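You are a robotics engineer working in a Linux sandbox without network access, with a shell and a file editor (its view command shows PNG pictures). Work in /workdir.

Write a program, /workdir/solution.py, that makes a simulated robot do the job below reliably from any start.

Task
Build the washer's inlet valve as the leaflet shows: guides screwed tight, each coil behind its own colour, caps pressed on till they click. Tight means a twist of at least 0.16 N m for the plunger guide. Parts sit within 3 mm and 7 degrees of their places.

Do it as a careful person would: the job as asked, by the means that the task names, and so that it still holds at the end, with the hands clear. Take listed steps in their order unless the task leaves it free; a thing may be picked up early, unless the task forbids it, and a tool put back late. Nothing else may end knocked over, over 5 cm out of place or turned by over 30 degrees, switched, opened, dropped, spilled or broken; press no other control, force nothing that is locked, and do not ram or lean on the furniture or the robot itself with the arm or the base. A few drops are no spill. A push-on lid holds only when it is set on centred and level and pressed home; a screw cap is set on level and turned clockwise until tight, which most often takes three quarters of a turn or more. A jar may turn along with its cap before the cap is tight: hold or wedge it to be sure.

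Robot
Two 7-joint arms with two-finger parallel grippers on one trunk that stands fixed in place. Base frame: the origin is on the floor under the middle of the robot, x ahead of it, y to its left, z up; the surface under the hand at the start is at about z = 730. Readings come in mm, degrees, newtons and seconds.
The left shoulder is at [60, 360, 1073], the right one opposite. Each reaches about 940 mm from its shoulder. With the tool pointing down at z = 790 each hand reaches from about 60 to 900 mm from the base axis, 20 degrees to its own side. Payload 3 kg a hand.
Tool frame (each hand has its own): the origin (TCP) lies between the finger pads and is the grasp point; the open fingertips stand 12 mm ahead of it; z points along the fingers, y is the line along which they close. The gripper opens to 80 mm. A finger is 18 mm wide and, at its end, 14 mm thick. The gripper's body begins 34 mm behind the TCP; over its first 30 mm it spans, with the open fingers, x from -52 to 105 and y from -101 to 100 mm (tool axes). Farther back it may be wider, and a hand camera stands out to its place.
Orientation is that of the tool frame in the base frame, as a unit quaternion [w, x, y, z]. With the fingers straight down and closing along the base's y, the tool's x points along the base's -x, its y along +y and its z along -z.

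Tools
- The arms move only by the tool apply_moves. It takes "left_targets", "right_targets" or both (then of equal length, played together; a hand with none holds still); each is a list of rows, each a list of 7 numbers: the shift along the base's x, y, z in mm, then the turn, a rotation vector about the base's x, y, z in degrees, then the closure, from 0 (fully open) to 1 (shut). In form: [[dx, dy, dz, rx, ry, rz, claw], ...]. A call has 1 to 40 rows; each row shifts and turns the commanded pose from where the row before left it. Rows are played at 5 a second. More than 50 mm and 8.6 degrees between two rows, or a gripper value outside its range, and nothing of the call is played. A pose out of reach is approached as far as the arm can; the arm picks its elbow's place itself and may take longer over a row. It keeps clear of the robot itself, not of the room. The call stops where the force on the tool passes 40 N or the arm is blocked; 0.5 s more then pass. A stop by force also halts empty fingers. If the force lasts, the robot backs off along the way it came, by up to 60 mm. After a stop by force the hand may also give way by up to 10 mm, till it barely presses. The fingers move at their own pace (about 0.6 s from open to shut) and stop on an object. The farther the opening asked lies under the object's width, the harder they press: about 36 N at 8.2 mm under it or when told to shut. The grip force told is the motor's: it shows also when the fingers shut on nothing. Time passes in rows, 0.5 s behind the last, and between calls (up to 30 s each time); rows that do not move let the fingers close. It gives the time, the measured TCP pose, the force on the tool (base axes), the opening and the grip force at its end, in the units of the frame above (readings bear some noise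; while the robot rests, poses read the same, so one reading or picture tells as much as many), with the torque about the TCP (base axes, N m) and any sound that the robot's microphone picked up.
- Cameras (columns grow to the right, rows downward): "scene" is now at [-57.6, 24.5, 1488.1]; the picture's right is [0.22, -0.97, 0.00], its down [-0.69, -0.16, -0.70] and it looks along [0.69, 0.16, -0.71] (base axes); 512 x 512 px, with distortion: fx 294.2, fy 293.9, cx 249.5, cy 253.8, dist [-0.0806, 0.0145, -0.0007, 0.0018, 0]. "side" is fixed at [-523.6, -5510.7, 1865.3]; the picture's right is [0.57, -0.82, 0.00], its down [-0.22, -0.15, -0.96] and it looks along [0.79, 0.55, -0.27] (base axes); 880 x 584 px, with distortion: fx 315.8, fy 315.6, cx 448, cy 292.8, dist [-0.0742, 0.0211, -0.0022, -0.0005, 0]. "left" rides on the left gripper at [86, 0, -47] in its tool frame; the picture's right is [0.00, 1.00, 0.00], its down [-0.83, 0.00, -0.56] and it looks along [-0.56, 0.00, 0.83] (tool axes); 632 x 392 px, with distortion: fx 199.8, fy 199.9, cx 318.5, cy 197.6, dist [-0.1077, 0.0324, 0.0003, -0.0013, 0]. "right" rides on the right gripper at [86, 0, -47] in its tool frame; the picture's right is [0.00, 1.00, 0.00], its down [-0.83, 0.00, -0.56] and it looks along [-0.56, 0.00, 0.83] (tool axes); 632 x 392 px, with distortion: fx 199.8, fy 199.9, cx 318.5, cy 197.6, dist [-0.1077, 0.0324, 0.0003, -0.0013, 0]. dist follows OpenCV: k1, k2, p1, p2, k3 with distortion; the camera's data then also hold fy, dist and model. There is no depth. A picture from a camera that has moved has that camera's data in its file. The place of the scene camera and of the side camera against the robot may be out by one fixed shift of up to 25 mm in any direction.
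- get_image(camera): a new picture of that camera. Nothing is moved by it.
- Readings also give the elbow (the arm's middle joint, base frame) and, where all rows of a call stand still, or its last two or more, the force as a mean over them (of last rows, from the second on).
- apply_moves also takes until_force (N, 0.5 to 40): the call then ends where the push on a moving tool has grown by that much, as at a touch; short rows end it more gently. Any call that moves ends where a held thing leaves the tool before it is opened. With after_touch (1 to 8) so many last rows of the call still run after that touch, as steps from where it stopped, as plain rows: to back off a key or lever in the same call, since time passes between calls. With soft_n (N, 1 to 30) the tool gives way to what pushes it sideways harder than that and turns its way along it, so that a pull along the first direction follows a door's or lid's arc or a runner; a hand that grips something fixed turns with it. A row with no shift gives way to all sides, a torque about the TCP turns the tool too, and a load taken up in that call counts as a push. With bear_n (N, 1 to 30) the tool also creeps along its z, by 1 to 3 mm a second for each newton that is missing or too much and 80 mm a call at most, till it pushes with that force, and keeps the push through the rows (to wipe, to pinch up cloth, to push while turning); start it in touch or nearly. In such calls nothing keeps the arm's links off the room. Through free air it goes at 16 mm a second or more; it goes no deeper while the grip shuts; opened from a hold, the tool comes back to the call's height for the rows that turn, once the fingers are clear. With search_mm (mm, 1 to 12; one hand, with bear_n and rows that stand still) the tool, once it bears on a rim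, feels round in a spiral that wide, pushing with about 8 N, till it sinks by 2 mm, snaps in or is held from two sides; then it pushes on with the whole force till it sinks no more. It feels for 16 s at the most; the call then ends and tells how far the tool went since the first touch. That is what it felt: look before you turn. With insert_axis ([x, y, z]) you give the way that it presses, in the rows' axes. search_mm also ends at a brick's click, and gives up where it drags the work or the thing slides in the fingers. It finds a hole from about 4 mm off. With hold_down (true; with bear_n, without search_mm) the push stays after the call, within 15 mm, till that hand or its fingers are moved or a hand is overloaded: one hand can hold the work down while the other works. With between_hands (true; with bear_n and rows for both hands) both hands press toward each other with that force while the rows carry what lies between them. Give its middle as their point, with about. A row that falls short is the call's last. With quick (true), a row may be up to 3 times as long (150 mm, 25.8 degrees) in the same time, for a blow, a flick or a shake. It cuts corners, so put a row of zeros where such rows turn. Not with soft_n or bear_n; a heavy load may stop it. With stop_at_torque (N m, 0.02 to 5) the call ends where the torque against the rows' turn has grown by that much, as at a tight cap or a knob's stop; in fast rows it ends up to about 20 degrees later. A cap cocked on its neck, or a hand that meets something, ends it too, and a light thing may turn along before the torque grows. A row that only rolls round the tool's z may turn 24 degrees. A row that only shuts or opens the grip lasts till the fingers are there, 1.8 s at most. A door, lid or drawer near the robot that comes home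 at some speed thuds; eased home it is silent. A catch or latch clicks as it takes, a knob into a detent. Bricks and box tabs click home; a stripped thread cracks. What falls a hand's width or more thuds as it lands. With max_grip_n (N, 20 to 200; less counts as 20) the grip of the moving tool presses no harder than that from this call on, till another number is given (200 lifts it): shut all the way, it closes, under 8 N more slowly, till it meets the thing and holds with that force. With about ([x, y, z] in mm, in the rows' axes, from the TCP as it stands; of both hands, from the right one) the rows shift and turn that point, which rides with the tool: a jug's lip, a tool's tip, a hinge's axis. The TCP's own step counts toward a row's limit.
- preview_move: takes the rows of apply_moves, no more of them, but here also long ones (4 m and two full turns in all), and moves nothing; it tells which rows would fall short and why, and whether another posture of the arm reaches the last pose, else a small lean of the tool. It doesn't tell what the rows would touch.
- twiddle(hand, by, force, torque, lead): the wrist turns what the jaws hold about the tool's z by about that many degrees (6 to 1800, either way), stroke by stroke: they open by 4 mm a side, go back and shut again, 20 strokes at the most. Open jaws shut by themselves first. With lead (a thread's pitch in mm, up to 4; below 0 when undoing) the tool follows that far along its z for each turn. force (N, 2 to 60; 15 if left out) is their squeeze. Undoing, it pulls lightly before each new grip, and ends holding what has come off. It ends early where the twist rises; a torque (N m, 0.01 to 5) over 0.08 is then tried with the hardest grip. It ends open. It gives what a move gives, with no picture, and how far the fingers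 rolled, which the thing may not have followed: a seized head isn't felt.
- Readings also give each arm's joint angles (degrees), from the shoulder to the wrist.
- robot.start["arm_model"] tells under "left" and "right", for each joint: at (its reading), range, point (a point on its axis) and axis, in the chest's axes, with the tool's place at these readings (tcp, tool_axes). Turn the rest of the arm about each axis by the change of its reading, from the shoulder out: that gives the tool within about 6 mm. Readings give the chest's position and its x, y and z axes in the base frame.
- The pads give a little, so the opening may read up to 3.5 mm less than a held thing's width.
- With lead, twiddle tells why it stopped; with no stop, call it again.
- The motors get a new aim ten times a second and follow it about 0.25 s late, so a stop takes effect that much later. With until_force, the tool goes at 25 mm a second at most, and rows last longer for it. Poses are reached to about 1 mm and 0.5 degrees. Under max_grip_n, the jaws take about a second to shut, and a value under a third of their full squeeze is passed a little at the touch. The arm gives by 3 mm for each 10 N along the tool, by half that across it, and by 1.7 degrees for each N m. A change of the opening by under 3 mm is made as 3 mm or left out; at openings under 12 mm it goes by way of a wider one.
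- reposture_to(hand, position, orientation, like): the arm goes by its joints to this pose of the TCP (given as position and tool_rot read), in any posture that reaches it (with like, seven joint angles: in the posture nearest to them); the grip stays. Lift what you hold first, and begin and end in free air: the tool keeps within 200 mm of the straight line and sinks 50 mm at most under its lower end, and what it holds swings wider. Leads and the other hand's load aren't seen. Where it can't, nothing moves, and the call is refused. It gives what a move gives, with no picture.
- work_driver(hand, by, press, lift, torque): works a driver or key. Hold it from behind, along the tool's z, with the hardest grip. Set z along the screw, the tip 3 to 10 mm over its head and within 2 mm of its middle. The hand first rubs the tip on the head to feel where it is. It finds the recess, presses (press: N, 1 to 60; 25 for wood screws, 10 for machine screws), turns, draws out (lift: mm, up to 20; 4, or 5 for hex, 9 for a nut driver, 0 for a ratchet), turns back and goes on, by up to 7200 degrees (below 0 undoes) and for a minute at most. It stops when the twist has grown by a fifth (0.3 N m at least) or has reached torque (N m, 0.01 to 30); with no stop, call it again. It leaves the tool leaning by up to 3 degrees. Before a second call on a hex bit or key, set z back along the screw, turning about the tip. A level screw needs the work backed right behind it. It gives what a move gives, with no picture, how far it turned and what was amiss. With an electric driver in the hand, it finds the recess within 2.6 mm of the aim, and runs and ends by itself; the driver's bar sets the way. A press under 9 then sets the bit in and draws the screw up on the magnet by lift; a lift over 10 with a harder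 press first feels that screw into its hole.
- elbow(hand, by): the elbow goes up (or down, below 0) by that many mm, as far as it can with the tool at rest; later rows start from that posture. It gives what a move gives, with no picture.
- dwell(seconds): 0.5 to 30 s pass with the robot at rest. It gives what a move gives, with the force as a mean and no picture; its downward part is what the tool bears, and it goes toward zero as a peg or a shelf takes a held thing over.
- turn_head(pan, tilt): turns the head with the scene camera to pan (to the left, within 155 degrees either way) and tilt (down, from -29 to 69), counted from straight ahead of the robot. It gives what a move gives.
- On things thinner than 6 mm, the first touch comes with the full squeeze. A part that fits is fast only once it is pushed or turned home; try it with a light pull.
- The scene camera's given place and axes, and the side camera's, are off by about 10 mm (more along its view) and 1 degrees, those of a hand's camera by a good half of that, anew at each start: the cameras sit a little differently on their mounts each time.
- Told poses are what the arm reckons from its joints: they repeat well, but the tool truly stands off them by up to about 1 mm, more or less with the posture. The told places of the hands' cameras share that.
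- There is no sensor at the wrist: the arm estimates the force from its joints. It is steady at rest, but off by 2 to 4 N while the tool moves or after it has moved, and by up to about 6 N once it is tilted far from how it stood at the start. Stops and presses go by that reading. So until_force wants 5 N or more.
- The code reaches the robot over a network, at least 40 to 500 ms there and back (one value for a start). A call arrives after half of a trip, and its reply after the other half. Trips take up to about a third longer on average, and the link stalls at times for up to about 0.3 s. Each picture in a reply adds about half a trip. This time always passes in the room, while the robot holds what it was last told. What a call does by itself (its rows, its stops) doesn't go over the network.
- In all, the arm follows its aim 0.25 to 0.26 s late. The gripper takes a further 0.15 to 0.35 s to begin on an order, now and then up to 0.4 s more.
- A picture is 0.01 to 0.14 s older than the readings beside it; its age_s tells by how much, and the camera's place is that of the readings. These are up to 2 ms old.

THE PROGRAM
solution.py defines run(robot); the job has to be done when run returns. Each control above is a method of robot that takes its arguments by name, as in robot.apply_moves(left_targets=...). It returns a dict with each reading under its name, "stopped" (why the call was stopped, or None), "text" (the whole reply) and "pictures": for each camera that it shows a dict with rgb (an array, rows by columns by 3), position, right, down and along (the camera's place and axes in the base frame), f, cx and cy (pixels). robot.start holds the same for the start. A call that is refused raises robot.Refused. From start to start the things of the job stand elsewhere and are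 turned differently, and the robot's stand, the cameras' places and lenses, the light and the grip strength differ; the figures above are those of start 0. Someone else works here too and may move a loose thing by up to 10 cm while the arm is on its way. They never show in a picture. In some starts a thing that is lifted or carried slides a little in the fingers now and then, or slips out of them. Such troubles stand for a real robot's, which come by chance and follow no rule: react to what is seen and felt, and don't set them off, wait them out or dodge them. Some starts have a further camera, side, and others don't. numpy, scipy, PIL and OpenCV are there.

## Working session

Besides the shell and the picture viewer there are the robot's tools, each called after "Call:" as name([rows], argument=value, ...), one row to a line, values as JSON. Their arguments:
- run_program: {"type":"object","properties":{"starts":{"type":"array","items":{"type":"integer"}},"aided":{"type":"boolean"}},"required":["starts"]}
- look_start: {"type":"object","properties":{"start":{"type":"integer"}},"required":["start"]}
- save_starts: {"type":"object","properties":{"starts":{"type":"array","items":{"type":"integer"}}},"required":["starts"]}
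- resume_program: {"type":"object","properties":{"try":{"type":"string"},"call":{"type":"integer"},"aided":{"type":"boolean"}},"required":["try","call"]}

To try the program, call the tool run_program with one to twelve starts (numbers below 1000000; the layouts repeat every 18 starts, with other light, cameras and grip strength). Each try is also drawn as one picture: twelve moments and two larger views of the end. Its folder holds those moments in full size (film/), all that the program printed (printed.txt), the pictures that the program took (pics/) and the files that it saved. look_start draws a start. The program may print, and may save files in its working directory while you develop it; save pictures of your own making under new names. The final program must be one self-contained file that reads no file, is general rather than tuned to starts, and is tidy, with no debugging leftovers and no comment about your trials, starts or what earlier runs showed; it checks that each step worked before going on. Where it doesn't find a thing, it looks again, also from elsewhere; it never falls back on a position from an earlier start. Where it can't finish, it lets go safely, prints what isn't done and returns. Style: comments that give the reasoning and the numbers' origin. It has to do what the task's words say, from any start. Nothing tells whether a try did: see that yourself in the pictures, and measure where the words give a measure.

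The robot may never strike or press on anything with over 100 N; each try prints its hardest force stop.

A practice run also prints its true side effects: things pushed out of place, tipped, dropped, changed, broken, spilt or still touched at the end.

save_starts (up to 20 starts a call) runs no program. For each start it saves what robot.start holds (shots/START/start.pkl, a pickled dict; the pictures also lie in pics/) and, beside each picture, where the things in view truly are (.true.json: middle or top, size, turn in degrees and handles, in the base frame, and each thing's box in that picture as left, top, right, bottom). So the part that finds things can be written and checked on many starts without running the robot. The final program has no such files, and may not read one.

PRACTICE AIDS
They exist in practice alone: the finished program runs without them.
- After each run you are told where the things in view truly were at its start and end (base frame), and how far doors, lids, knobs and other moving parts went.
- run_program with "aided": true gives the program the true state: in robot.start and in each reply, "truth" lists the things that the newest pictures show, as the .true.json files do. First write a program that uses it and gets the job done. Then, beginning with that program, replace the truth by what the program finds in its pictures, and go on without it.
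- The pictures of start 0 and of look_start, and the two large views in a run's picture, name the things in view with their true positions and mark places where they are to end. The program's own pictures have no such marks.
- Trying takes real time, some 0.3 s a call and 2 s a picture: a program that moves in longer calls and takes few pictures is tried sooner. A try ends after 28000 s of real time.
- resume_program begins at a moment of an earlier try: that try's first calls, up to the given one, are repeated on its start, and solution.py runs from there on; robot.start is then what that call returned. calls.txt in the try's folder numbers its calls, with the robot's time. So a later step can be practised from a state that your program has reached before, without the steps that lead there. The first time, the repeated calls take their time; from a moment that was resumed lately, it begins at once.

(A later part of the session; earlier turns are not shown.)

View /workdir/tmp/scene0.png

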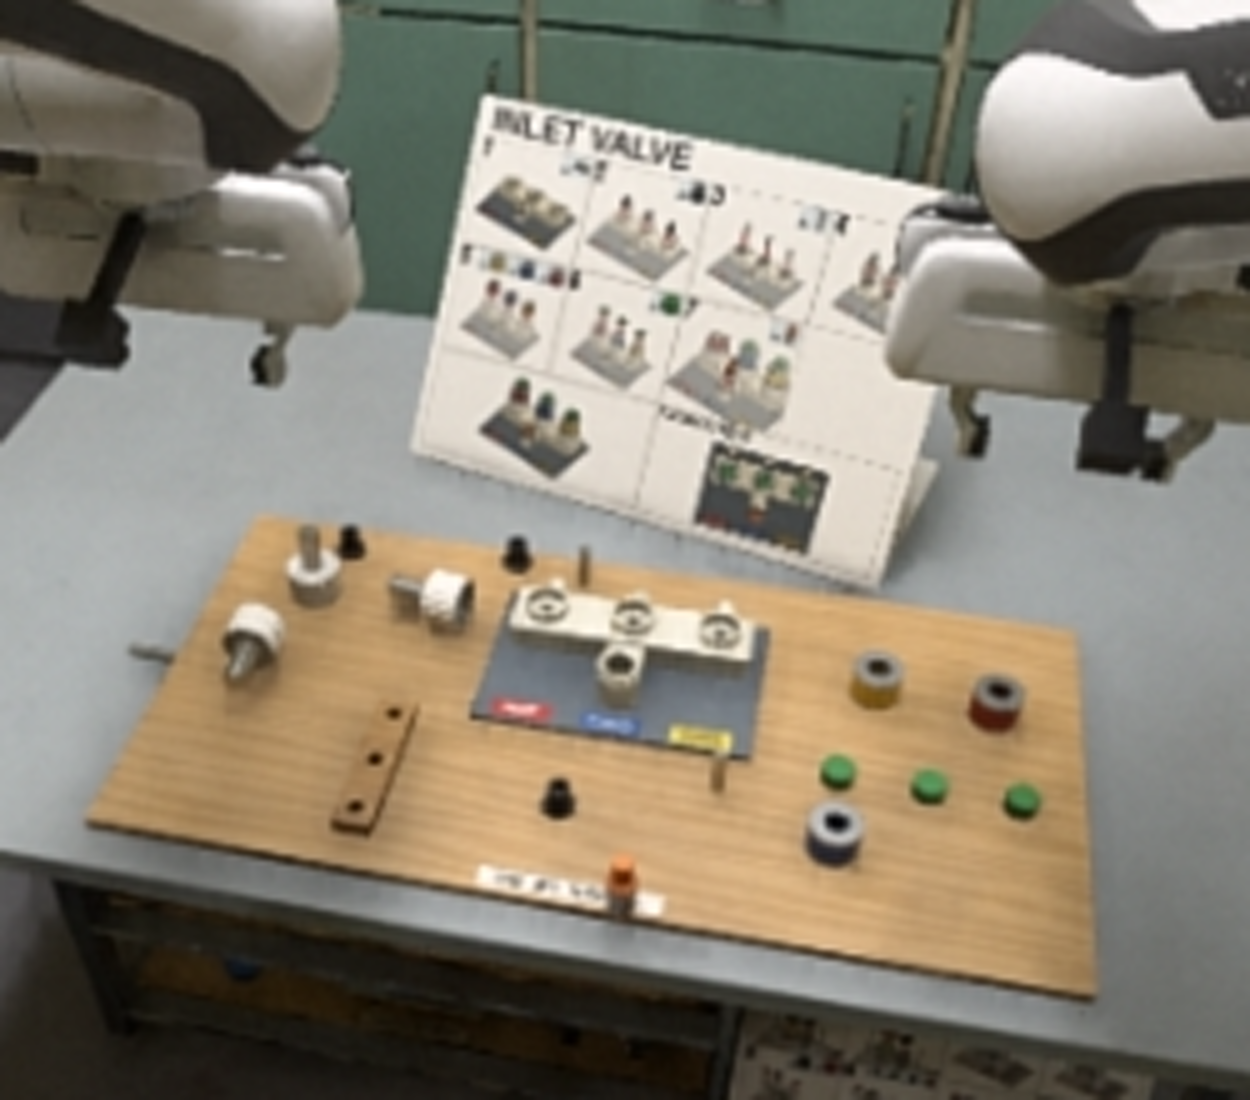

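View /workdir/tmp/right0.png

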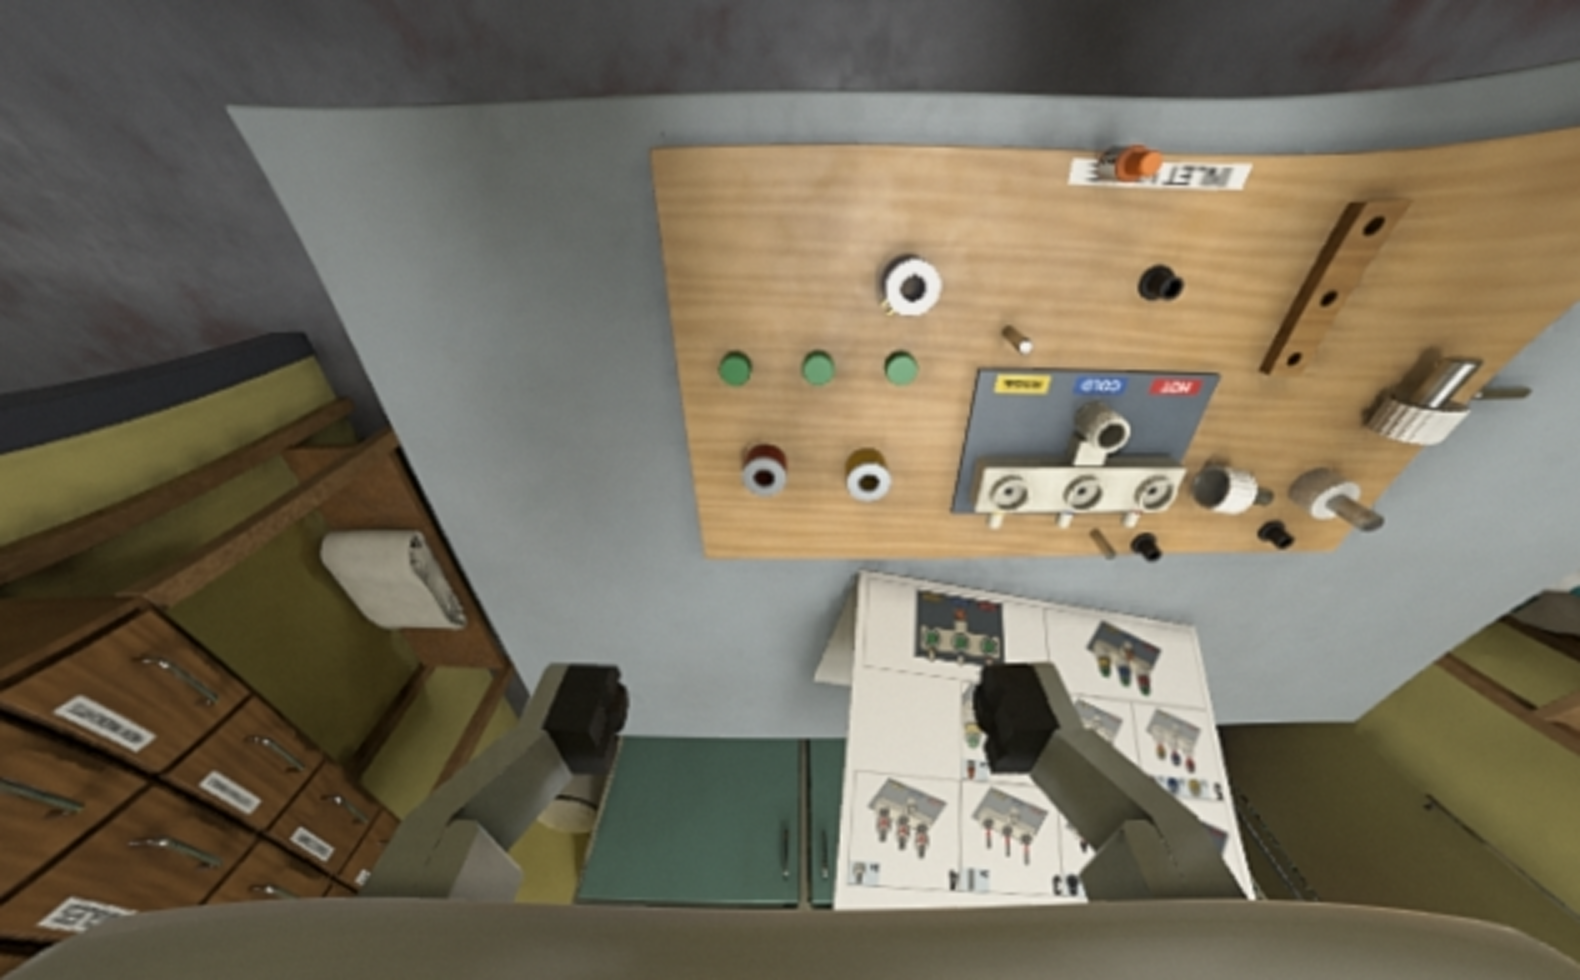

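```bash
cd /workdir; python3 -c "
import json,pickle,glob
for i in range(18):
    s=pickle.load(open(f'shots/{i}/start.pkl','rb'))
    print('== start',i,'L',s['left_position'],'R',s['right_position'],'chest',s['chest position'],s.get('head pan, tilt'),{c:(p['rgb'].shape[:2],p['f']) for c,p in s['pictures'].items()})
    seen={}
    for f in glob.glob(f'shots/{i}/pics/*.true.json'):
        for t in json.load(open(f))['things']:
            seen[(t['name'],tuple(t['centre']))]=t
    out=''
    for k in sorted(seen):
        t=seen[k]; out+='%s %s y%d%s; '%(t['name'].replace('plunger guide','GUIDE').replace('diaphragm','dia').replace('coil cap','cap').replace('inlet ',''),','.join('%d'%v for v in t['centre']),t['yaw'],' TILT%d'%t['tilt'] if t['tilt'] else '')
    print(out)
" 
```

```text
== start 0 L [591.1, 366.0, 1053.2] R [610.9, -105.5, 1051.6] chest [-0.2, 0.0, 1072.8] [13.0, 45.3] {'scene': ((512, 512), 294.2), 'right': ((392, 632), 199.8), 'left': ((392, 632), 199.8), 'side': ((584, 880), 315.8)}
blue coil 585,-33,753 y-135; cap 645,-154,746 y-90; cap 645,-92,746 y-90; cap 645,-30,746 y-90; dia 579,151,751 y-98; dia 808,368,751 y-174; dia 822,235,751 y-23; filter 507,96,762 y-33; plunger 618,49,758 y-148; plunger 667,480,735 y-1 TILT90; plunger 809,179,758 y85; GUIDE 659,399,760 y-178 TILT90; GUIDE 749,288,760 y79 TILT90; GUIDE 755,380,771 y-90; red coil 733,-135,753 y-90; yellow coil 738,-50,753 y-90; 
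== start 1 L [545.3, 342.6, 1041.2] R [482.4, -51.8, 1043.9] chest [0.0, -0.0, 1073.0] None {'scene': ((512, 512), 639.1), 'right': ((392, 632), 199.8), 'left': ((392, 632), 199.8), 'side': ((584, 880), 313.3)}
blue coil 633,-109,753 y-142; cap 695,-142,746 y-90; cap 712,-184,746 y76; cap 712,-94,746 y76; dia 529,283,741 y-36; dia 749,333,751 y-96; dia 861,268,751 y82; filter 578,80,762 y133; plunger 554,24,758 y173; plunger 722,233,758 y-109; plunger 888,361,758 y54; GUIDE 690,365,771 y-90; GUIDE 790,250,771 y-90; GUIDE 805,330,771 y-90; red coil 783,-185,753 y-90; yellow coil 788,-100,753 y-90; 
== start 2 L [436.9, 336.3, 992.2] R [573.4, -154.9, 1085.6] chest [0.0, -0.0, 1072.9] [6.1, 52.3] {'scene': ((512, 512), 293.1), 'right': ((392, 632), 199.8), 'left': ((392, 632), 199.8), 'side': ((584, 880), 328.0)}
blue coil 464,-75,753 y28; cap 545,-204,746 y-90; cap 545,-142,746 y-90; cap 558,-77,746 y-149; dia 488,358,751 y-55; dia 628,441,741 y6 TILT103; dia 712,238,751 y140; filter 454,-279,740 y-179 TILT90; plunger 418,67,758 y-161; plunger 629,370,758 y-65; plunger 689,389,758 y10; GUIDE 540,365,771 y-90; GUIDE 655,330,771 y-90; GUIDE 658,234,760 y-7 TILT90; red coil 632,-185,753 y-90; yellow coil 637,-100,753 y-90; 
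== start 3 L [580.0, 280.1, 987.9] R [505.7, -135.0, 1053.6] chest [0.0, 0.0, 1073.0] [2.2, 47.2] {'scene': ((512, 512), 245.9), 'right': ((392, 632), 199.8), 'left': ((392, 632), 199.8), 'side': ((584, 880), 318.6)}
blue coil 512,-190,753 y-90; cap 595,-242,746 y-90; cap 595,-180,746 y-90; cap 602,-292,746 y-80; dia 521,288,751 y-87; dia 522,-10,751 y-61; dia 691,293,751 y-133; filter 474,-244,762 y86; plunger 532,-62,758 y-131; plunger 764,-85,758 y134; plunger 780,12,758 y-162; GUIDE 590,265,771 y-90; GUIDE 705,230,771 y-90; GUIDE 707,140,760 y-78 TILT90; red coil 682,-285,753 y-90; yellow coil 687,-200,753 y-90; 
== start 4 L [567.6, 254.1, 1085.4] R [626.3, -124.7, 1086.3] chest [-0.0, 0.2, 1073.0] [5.2, 47.7] {'scene': ((512, 512), 237.5), 'right': ((392, 632), 199.8), 'left': ((392, 632), 199.8), 'side': ((584, 880), 314.5)}
blue coil 562,-140,753 y-90; cap 642,-211,746 y-176; cap 645,-254,746 y-90; cap 645,-130,746 y-90; dia 511,257,751 y100; dia 569,102,751 y5; dia 726,370,746 y-127 TILT42; filter 523,-324,740 y0 TILT90; plunger 523,-11,758 y-147; plunger 625,354,758 y109; plunger 797,169,758 y175; GUIDE 640,315,771 y-90; GUIDE 743,208,760 y-153 TILT90; GUIDE 755,280,771 y-90; red coil 732,-235,753 y-90; yellow coil 737,-150,753 y-90; 
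== start 5 L [591.3, 340.2, 1014.3] R [649.1, -236.4, 1018.5] chest [-0.0, 0.0, 1072.9] None {'scene': ((512, 512), 309.3), 'right': ((392, 632), 199.8), 'left': ((392, 632), 199.8), 'side': ((584, 880), 315.9)}
blue coil 562,-90,753 y-90; cap 645,-204,746 y-90; cap 645,-142,746 y-90; cap 645,-80,746 y-90; dia 512,115,751 y-79; dia 578,-38,751 y-165; dia 607,183,751 y-105; filter 591,78,762 y17; plunger 616,1,758 y-60; plunger 623,63,758 y30; plunger 755,378,758 y-78; GUIDE 640,365,771 y-90; GUIDE 727,275,760 y155 TILT90; GUIDE 755,330,771 y-90; red coil 732,-185,753 y-90; yellow coil 737,-100,753 y-90; 
== start 6 L [525.6, 355.8, 1009.2] R [678.3, -168.8, 1085.9] chest [0.0, -0.1, 1073.2] [3.8, 46.0] {'scene': ((512, 512), 299.2), 'right': ((392, 632), 199.8), 'left': ((392, 632), 199.8), 'side': ((584, 880), 311.5)}
blue coil 642,-58,753 y-134; cap 695,-154,746 y-90; cap 695,-92,746 y-90; cap 695,-30,746 y-90; dia 537,134,741 y-99; dia 622,74,751 y-77; dia 656,474,741 y97; filter 839,-136,762 y-74; plunger 626,405,758 y-122; plunger 634,111,758 y8; plunger 639,183,758 y-149; GUIDE 690,415,771 y-90; GUIDE 790,300,771 y-90; GUIDE 805,380,771 y-90; red coil 783,-135,753 y-90; yellow coil 788,-50,753 y-90; 
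== start 7 L [507.1, 80.6, 1014.1] R [454.8, -254.4, 1078.8] chest [0.1, 0.2, 1072.9] [1.6, 55.7] {'scene': ((512, 512), 264.6), 'right': ((392, 632), 199.8), 'left': ((392, 632), 199.8), 'side': ((584, 880), 334.8)}
blue coil 412,-240,753 y-90; cap 479,-350,746 y50; cap 495,-292,746 y-90; cap 495,-230,746 y-90; dia 336,-133,741 y-79; dia 355,63,751 y-13; dia 508,66,751 y86; filter 352,-289,762 y59; plunger 363,239,758 y154; plunger 396,-161,758 y41; plunger 557,189,758 y107; GUIDE 479,193,760 y-17 TILT90; GUIDE 590,100,771 y-90; GUIDE 605,180,771 y-90; red coil 582,-335,753 y-90; yellow coil 587,-250,753 y-90; 
== start 8 L [534.1, 329.6, 1030.8] R [594.1, -151.7, 1009.2] chest [-0.1, 0.1, 1072.9] [2.3, 41.4] {'scene': ((512, 512), 240.9), 'right': ((392, 632), 199.8), 'left': ((392, 632), 199.8), 'side': ((584, 880), 730.6)}
blue coil 443,-207,753 y-29; cap 541,-191,746 y13; cap 545,-304,746 y-90; cap 545,-242,746 y-90; dia 461,-25,751 y-162; dia 585,332,741 y-63; dia 723,190,751 y61; filter 413,-53,762 y60; plunger 453,329,735 y3 TILT90; plunger 703,131,758 y-96; plunger 739,149,758 y74; GUIDE 540,265,771 y-90; GUIDE 641,175,760 y17 TILT90; GUIDE 655,230,771 y-90; red coil 618,-283,753 y-84; yellow coil 638,-200,753 y-90; 
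== start 9 L [652.4, 199.4, 986.3] R [494.5, -292.0, 1074.6] chest [0.1, 0.1, 1072.9] [-5.7, 48.5] {'scene': ((512, 512), 225.8), 'right': ((392, 632), 199.8), 'left': ((392, 632), 199.8), 'side': ((584, 880), 320.5)}
blue coil 462,-240,753 y-90; cap 535,-358,746 y-157; cap 545,-292,746 y-90; cap 545,-230,746 y-90; dia 454,233,751 y82; dia 709,82,751 y-124; dia 726,163,751 y120; filter 454,-429,740 y6 TILT90; plunger 478,-61,758 y-51; plunger 685,241,758 y-172; plunger 760,-21,735 y-92 TILT90; GUIDE 540,215,771 y-90; GUIDE 631,166,760 y125 TILT90; GUIDE 640,100,771 y-90; red coil 632,-335,753 y-90; yellow coil 637,-250,753 y-90; 
== start 10 L [505.4, 350.4, 1048.5] R [536.8, -119.6, 984.1] chest [0.1, 0.1, 1073.0] None {'scene': ((512, 512), 211.4), 'right': ((392, 632), 199.8), 'left': ((392, 632), 199.8), 'side': ((584, 880), 730.6)}
blue coil 491,-93,753 y83; cap 591,-66,746 y-104; cap 595,-204,746 y-90; cap 595,-142,746 y-90; dia 543,88,751 y135; dia 553,146,751 y139; dia 758,401,751 y-8; filter 693,-228,762 y-99; plunger 470,7,758 y129; plunger 644,424,748 y57; plunger 816,7,735 y58 TILT90; GUIDE 590,365,771 y-90; GUIDE 690,250,771 y-90; GUIDE 705,330,771 y-90; red coil 683,-185,753 y-90; yellow coil 688,-100,753 y-90; 
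== start 11 L [656.0, 233.0, 1052.9] R [669.2, -198.8, 1083.7] chest [0.0, 0.1, 1072.9] None {'scene': ((512, 512), 330.7), 'right': ((392, 632), 199.8), 'left': ((392, 632), 199.8), 'side': ((584, 880), 401.7)}
blue coil 512,-140,753 y-90; cap 595,-254,746 y-90; cap 595,-192,746 y-90; cap 595,-130,746 y-90; dia 454,88,751 y122; dia 560,23,751 y-90; dia 622,205,751 y14; filter 530,-213,762 y158; plunger 476,-76,758 y-153; plunger 480,-29,758 y93; plunger 503,140,758 y-170; GUIDE 590,315,771 y-90; GUIDE 679,183,760 y-84 TILT90; GUIDE 705,280,771 y-90; red coil 682,-235,753 y-90; yellow coil 687,-150,753 y-90; 
== start 12 L [515.0, 196.8, 1039.5] R [603.0, -267.9, 1068.9] chest [0.2, -0.0, 1073.0] [3.3, 40.2] {'scene': ((512, 512), 281.7), 'right': ((392, 632), 199.8), 'left': ((392, 632), 199.8), 'side': ((584, 880), 313.6)}
blue coil 562,-190,753 y-90; cap 639,-284,746 y-176; cap 645,-242,746 y-90; cap 645,-180,746 y-90; dia 542,-68,751 y-136; dia 559,20,751 y-49; dia 577,277,751 y79; filter 784,-237,762 y-86; plunger 593,-77,758 y4; plunger 769,296,758 y49; plunger 793,137,758 y36; GUIDE 640,265,771 y-90; GUIDE 740,150,771 y-90; GUIDE 755,230,771 y-90; red coil 732,-285,753 y-90; yellow coil 724,-213,753 y-128; 
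== start 13 L [659.2, 228.2, 1071.4] R [528.0, -167.3, 1031.3] chest [-0.1, -0.0, 1073.1] None {'scene': ((512, 512), 639.1), 'right': ((392, 632), 199.8), 'left': ((392, 632), 199.8), 'side': ((584, 880), 411.4)}
blue coil 512,-190,753 y-90; cap 595,-304,746 y-90; cap 595,-242,746 y-90; cap 595,-180,746 y-90; dia 484,-5,751 y35; dia 490,295,751 y-20; dia 627,142,751 y124; filter 509,-320,762 y0; plunger 456,179,758 y-46; plunger 629,-173,758 y-137; plunger 683,188,758 y-100; GUIDE 590,265,771 y-90; GUIDE 683,136,760 y-172 TILT90; GUIDE 705,230,771 y-90; red coil 687,-263,753 y0; yellow coil 687,-200,753 y-90; 
== start 14 L [489.9, 232.2, 1017.8] R [645.5, -213.2, 1036.4] chest [-0.1, 0.1, 1073.0] [5.8, 51.8] {'scene': ((512, 512), 287.4), 'right': ((392, 632), 199.8), 'left': ((392, 632), 199.8), 'side': ((584, 880), 313.9)}
blue coil 562,-190,753 y-90; cap 631,-201,746 y103; cap 645,-304,746 y-90; cap 645,-242,746 y-90; dia 527,45,751 y-47; dia 540,-41,751 y42; dia 625,322,745 y-27 TILT32; filter 616,-105,762 y-120; plunger 495,248,748 y-142; plunger 521,-149,758 y1; plunger 564,36,758 y3; GUIDE 640,265,771 y-90; GUIDE 734,226,760 y138 TILT90; GUIDE 740,150,771 y-90; red coil 732,-285,753 y-90; yellow coil 737,-200,753 y-90; 
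== start 15 L [608.2, 291.7, 1007.2] R [533.8, -185.0, 986.8] chest [0.1, 0.0, 1073.0] [4.8, 48.3] {'scene': ((512, 512), 241.8), 'right': ((392, 632), 199.8), 'left': ((392, 632), 199.8), 'side': ((584, 880), 312.1)}
blue coil 513,-190,753 y-90; cap 595,-323,746 y-118; cap 595,-242,746 y-90; cap 595,-180,746 y-90; dia 472,42,751 y-79; dia 475,339,741 y165 TILT103; dia 528,-51,751 y-90; filter 765,-159,762 y-88; plunger 505,10,758 y104; plunger 560,-94,758 y16; plunger 682,284,758 y108; GUIDE 571,250,760 y-179 TILT90; GUIDE 690,150,771 y-90; GUIDE 705,230,771 y-90; red coil 683,-285,753 y-90; yellow coil 688,-200,753 y-90; 
== start 16 L [488.5, 338.4, 1023.4] R [409.0, -36.6, 1089.6] chest [-0.0, 0.0, 1073.0] [1.0, 55.2] {'scene': ((512, 512), 231.8), 'right': ((392, 632), 199.8), 'left': ((392, 632), 199.8), 'side': ((584, 880), 337.5)}
blue coil 413,-140,753 y-90; cap 490,-207,746 y-10; cap 495,-254,746 y-90; cap 495,-130,746 y-90; dia 370,306,751 y86; dia 427,348,751 y53; dia 442,8,751 y169; filter 371,66,762 y-167; plunger 339,-106,748 y131; plunger 498,359,758 y75; plunger 667,-55,758 y27; GUIDE 500,268,760 y-143 TILT90; GUIDE 590,200,771 y-90; GUIDE 605,280,771 y-90; red coil 600,-251,753 y-83; yellow coil 588,-150,753 y-90; 
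== start 17 L [593.3, 248.4, 1077.2] R [608.2, -287.9, 1010.7] chest [0.1, 0.1, 1073.1] None {'scene': ((512, 512), 328.0), 'right': ((392, 632), 199.8), 'left': ((392, 632), 199.8), 'side': ((584, 880), 316.6)}
blue coil 593,-185,753 y-42; cap 645,-304,746 y-90; cap 645,-242,746 y-90; cap 661,-170,746 y-47; dia 593,29,751 y4; dia 690,194,751 y7; dia 808,171,751 y98; filter 794,-273,762 y118; plunger 487,224,748 y106; plunger 780,270,758 y-141; plunger 833,-40,758 y-55; GUIDE 640,265,771 y-90; GUIDE 740,150,771 y-90; GUIDE 755,230,771 y-90; red coil 733,-285,753 y-90; yellow coil 738,-200,753 y-90; 
```

```bash
cd /workdir; python3 -c "
import cv2,numpy as np
for k in range(3):
    rows=[]
    for i in range(6*k,6*k+6,2):
        r=[]
        for j in (i,i+1):
            a=cv2.imread(f'shots/{j}/pics/000_right.png')
            cv2.putText(a,str(j),(5,25),0,0.9,(0,255,255),2)
            r.append(a)
        rows.append(np.hstack(r))
    cv2.imwrite(f'tmp/r{k}.png',np.vstack(rows))
rows=[]
for k in range(3):
    r=[]
    for j in range(6*k,6*k+6):
        a=cv2.imread(f'shots/{j}/pics/000_scene.png')
        cv2.putText(a,str(j),(5,25),0,0.9,(0,255,255),2)
        r.append(cv2.resize(a,(330,330),interpolation=cv2.INTER_AREA))
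    rows.append(np.hstack(r))
cv2.imwrite('tmp/scenes.png',np.vstack(rows))
"
```

```text
(no output)
```

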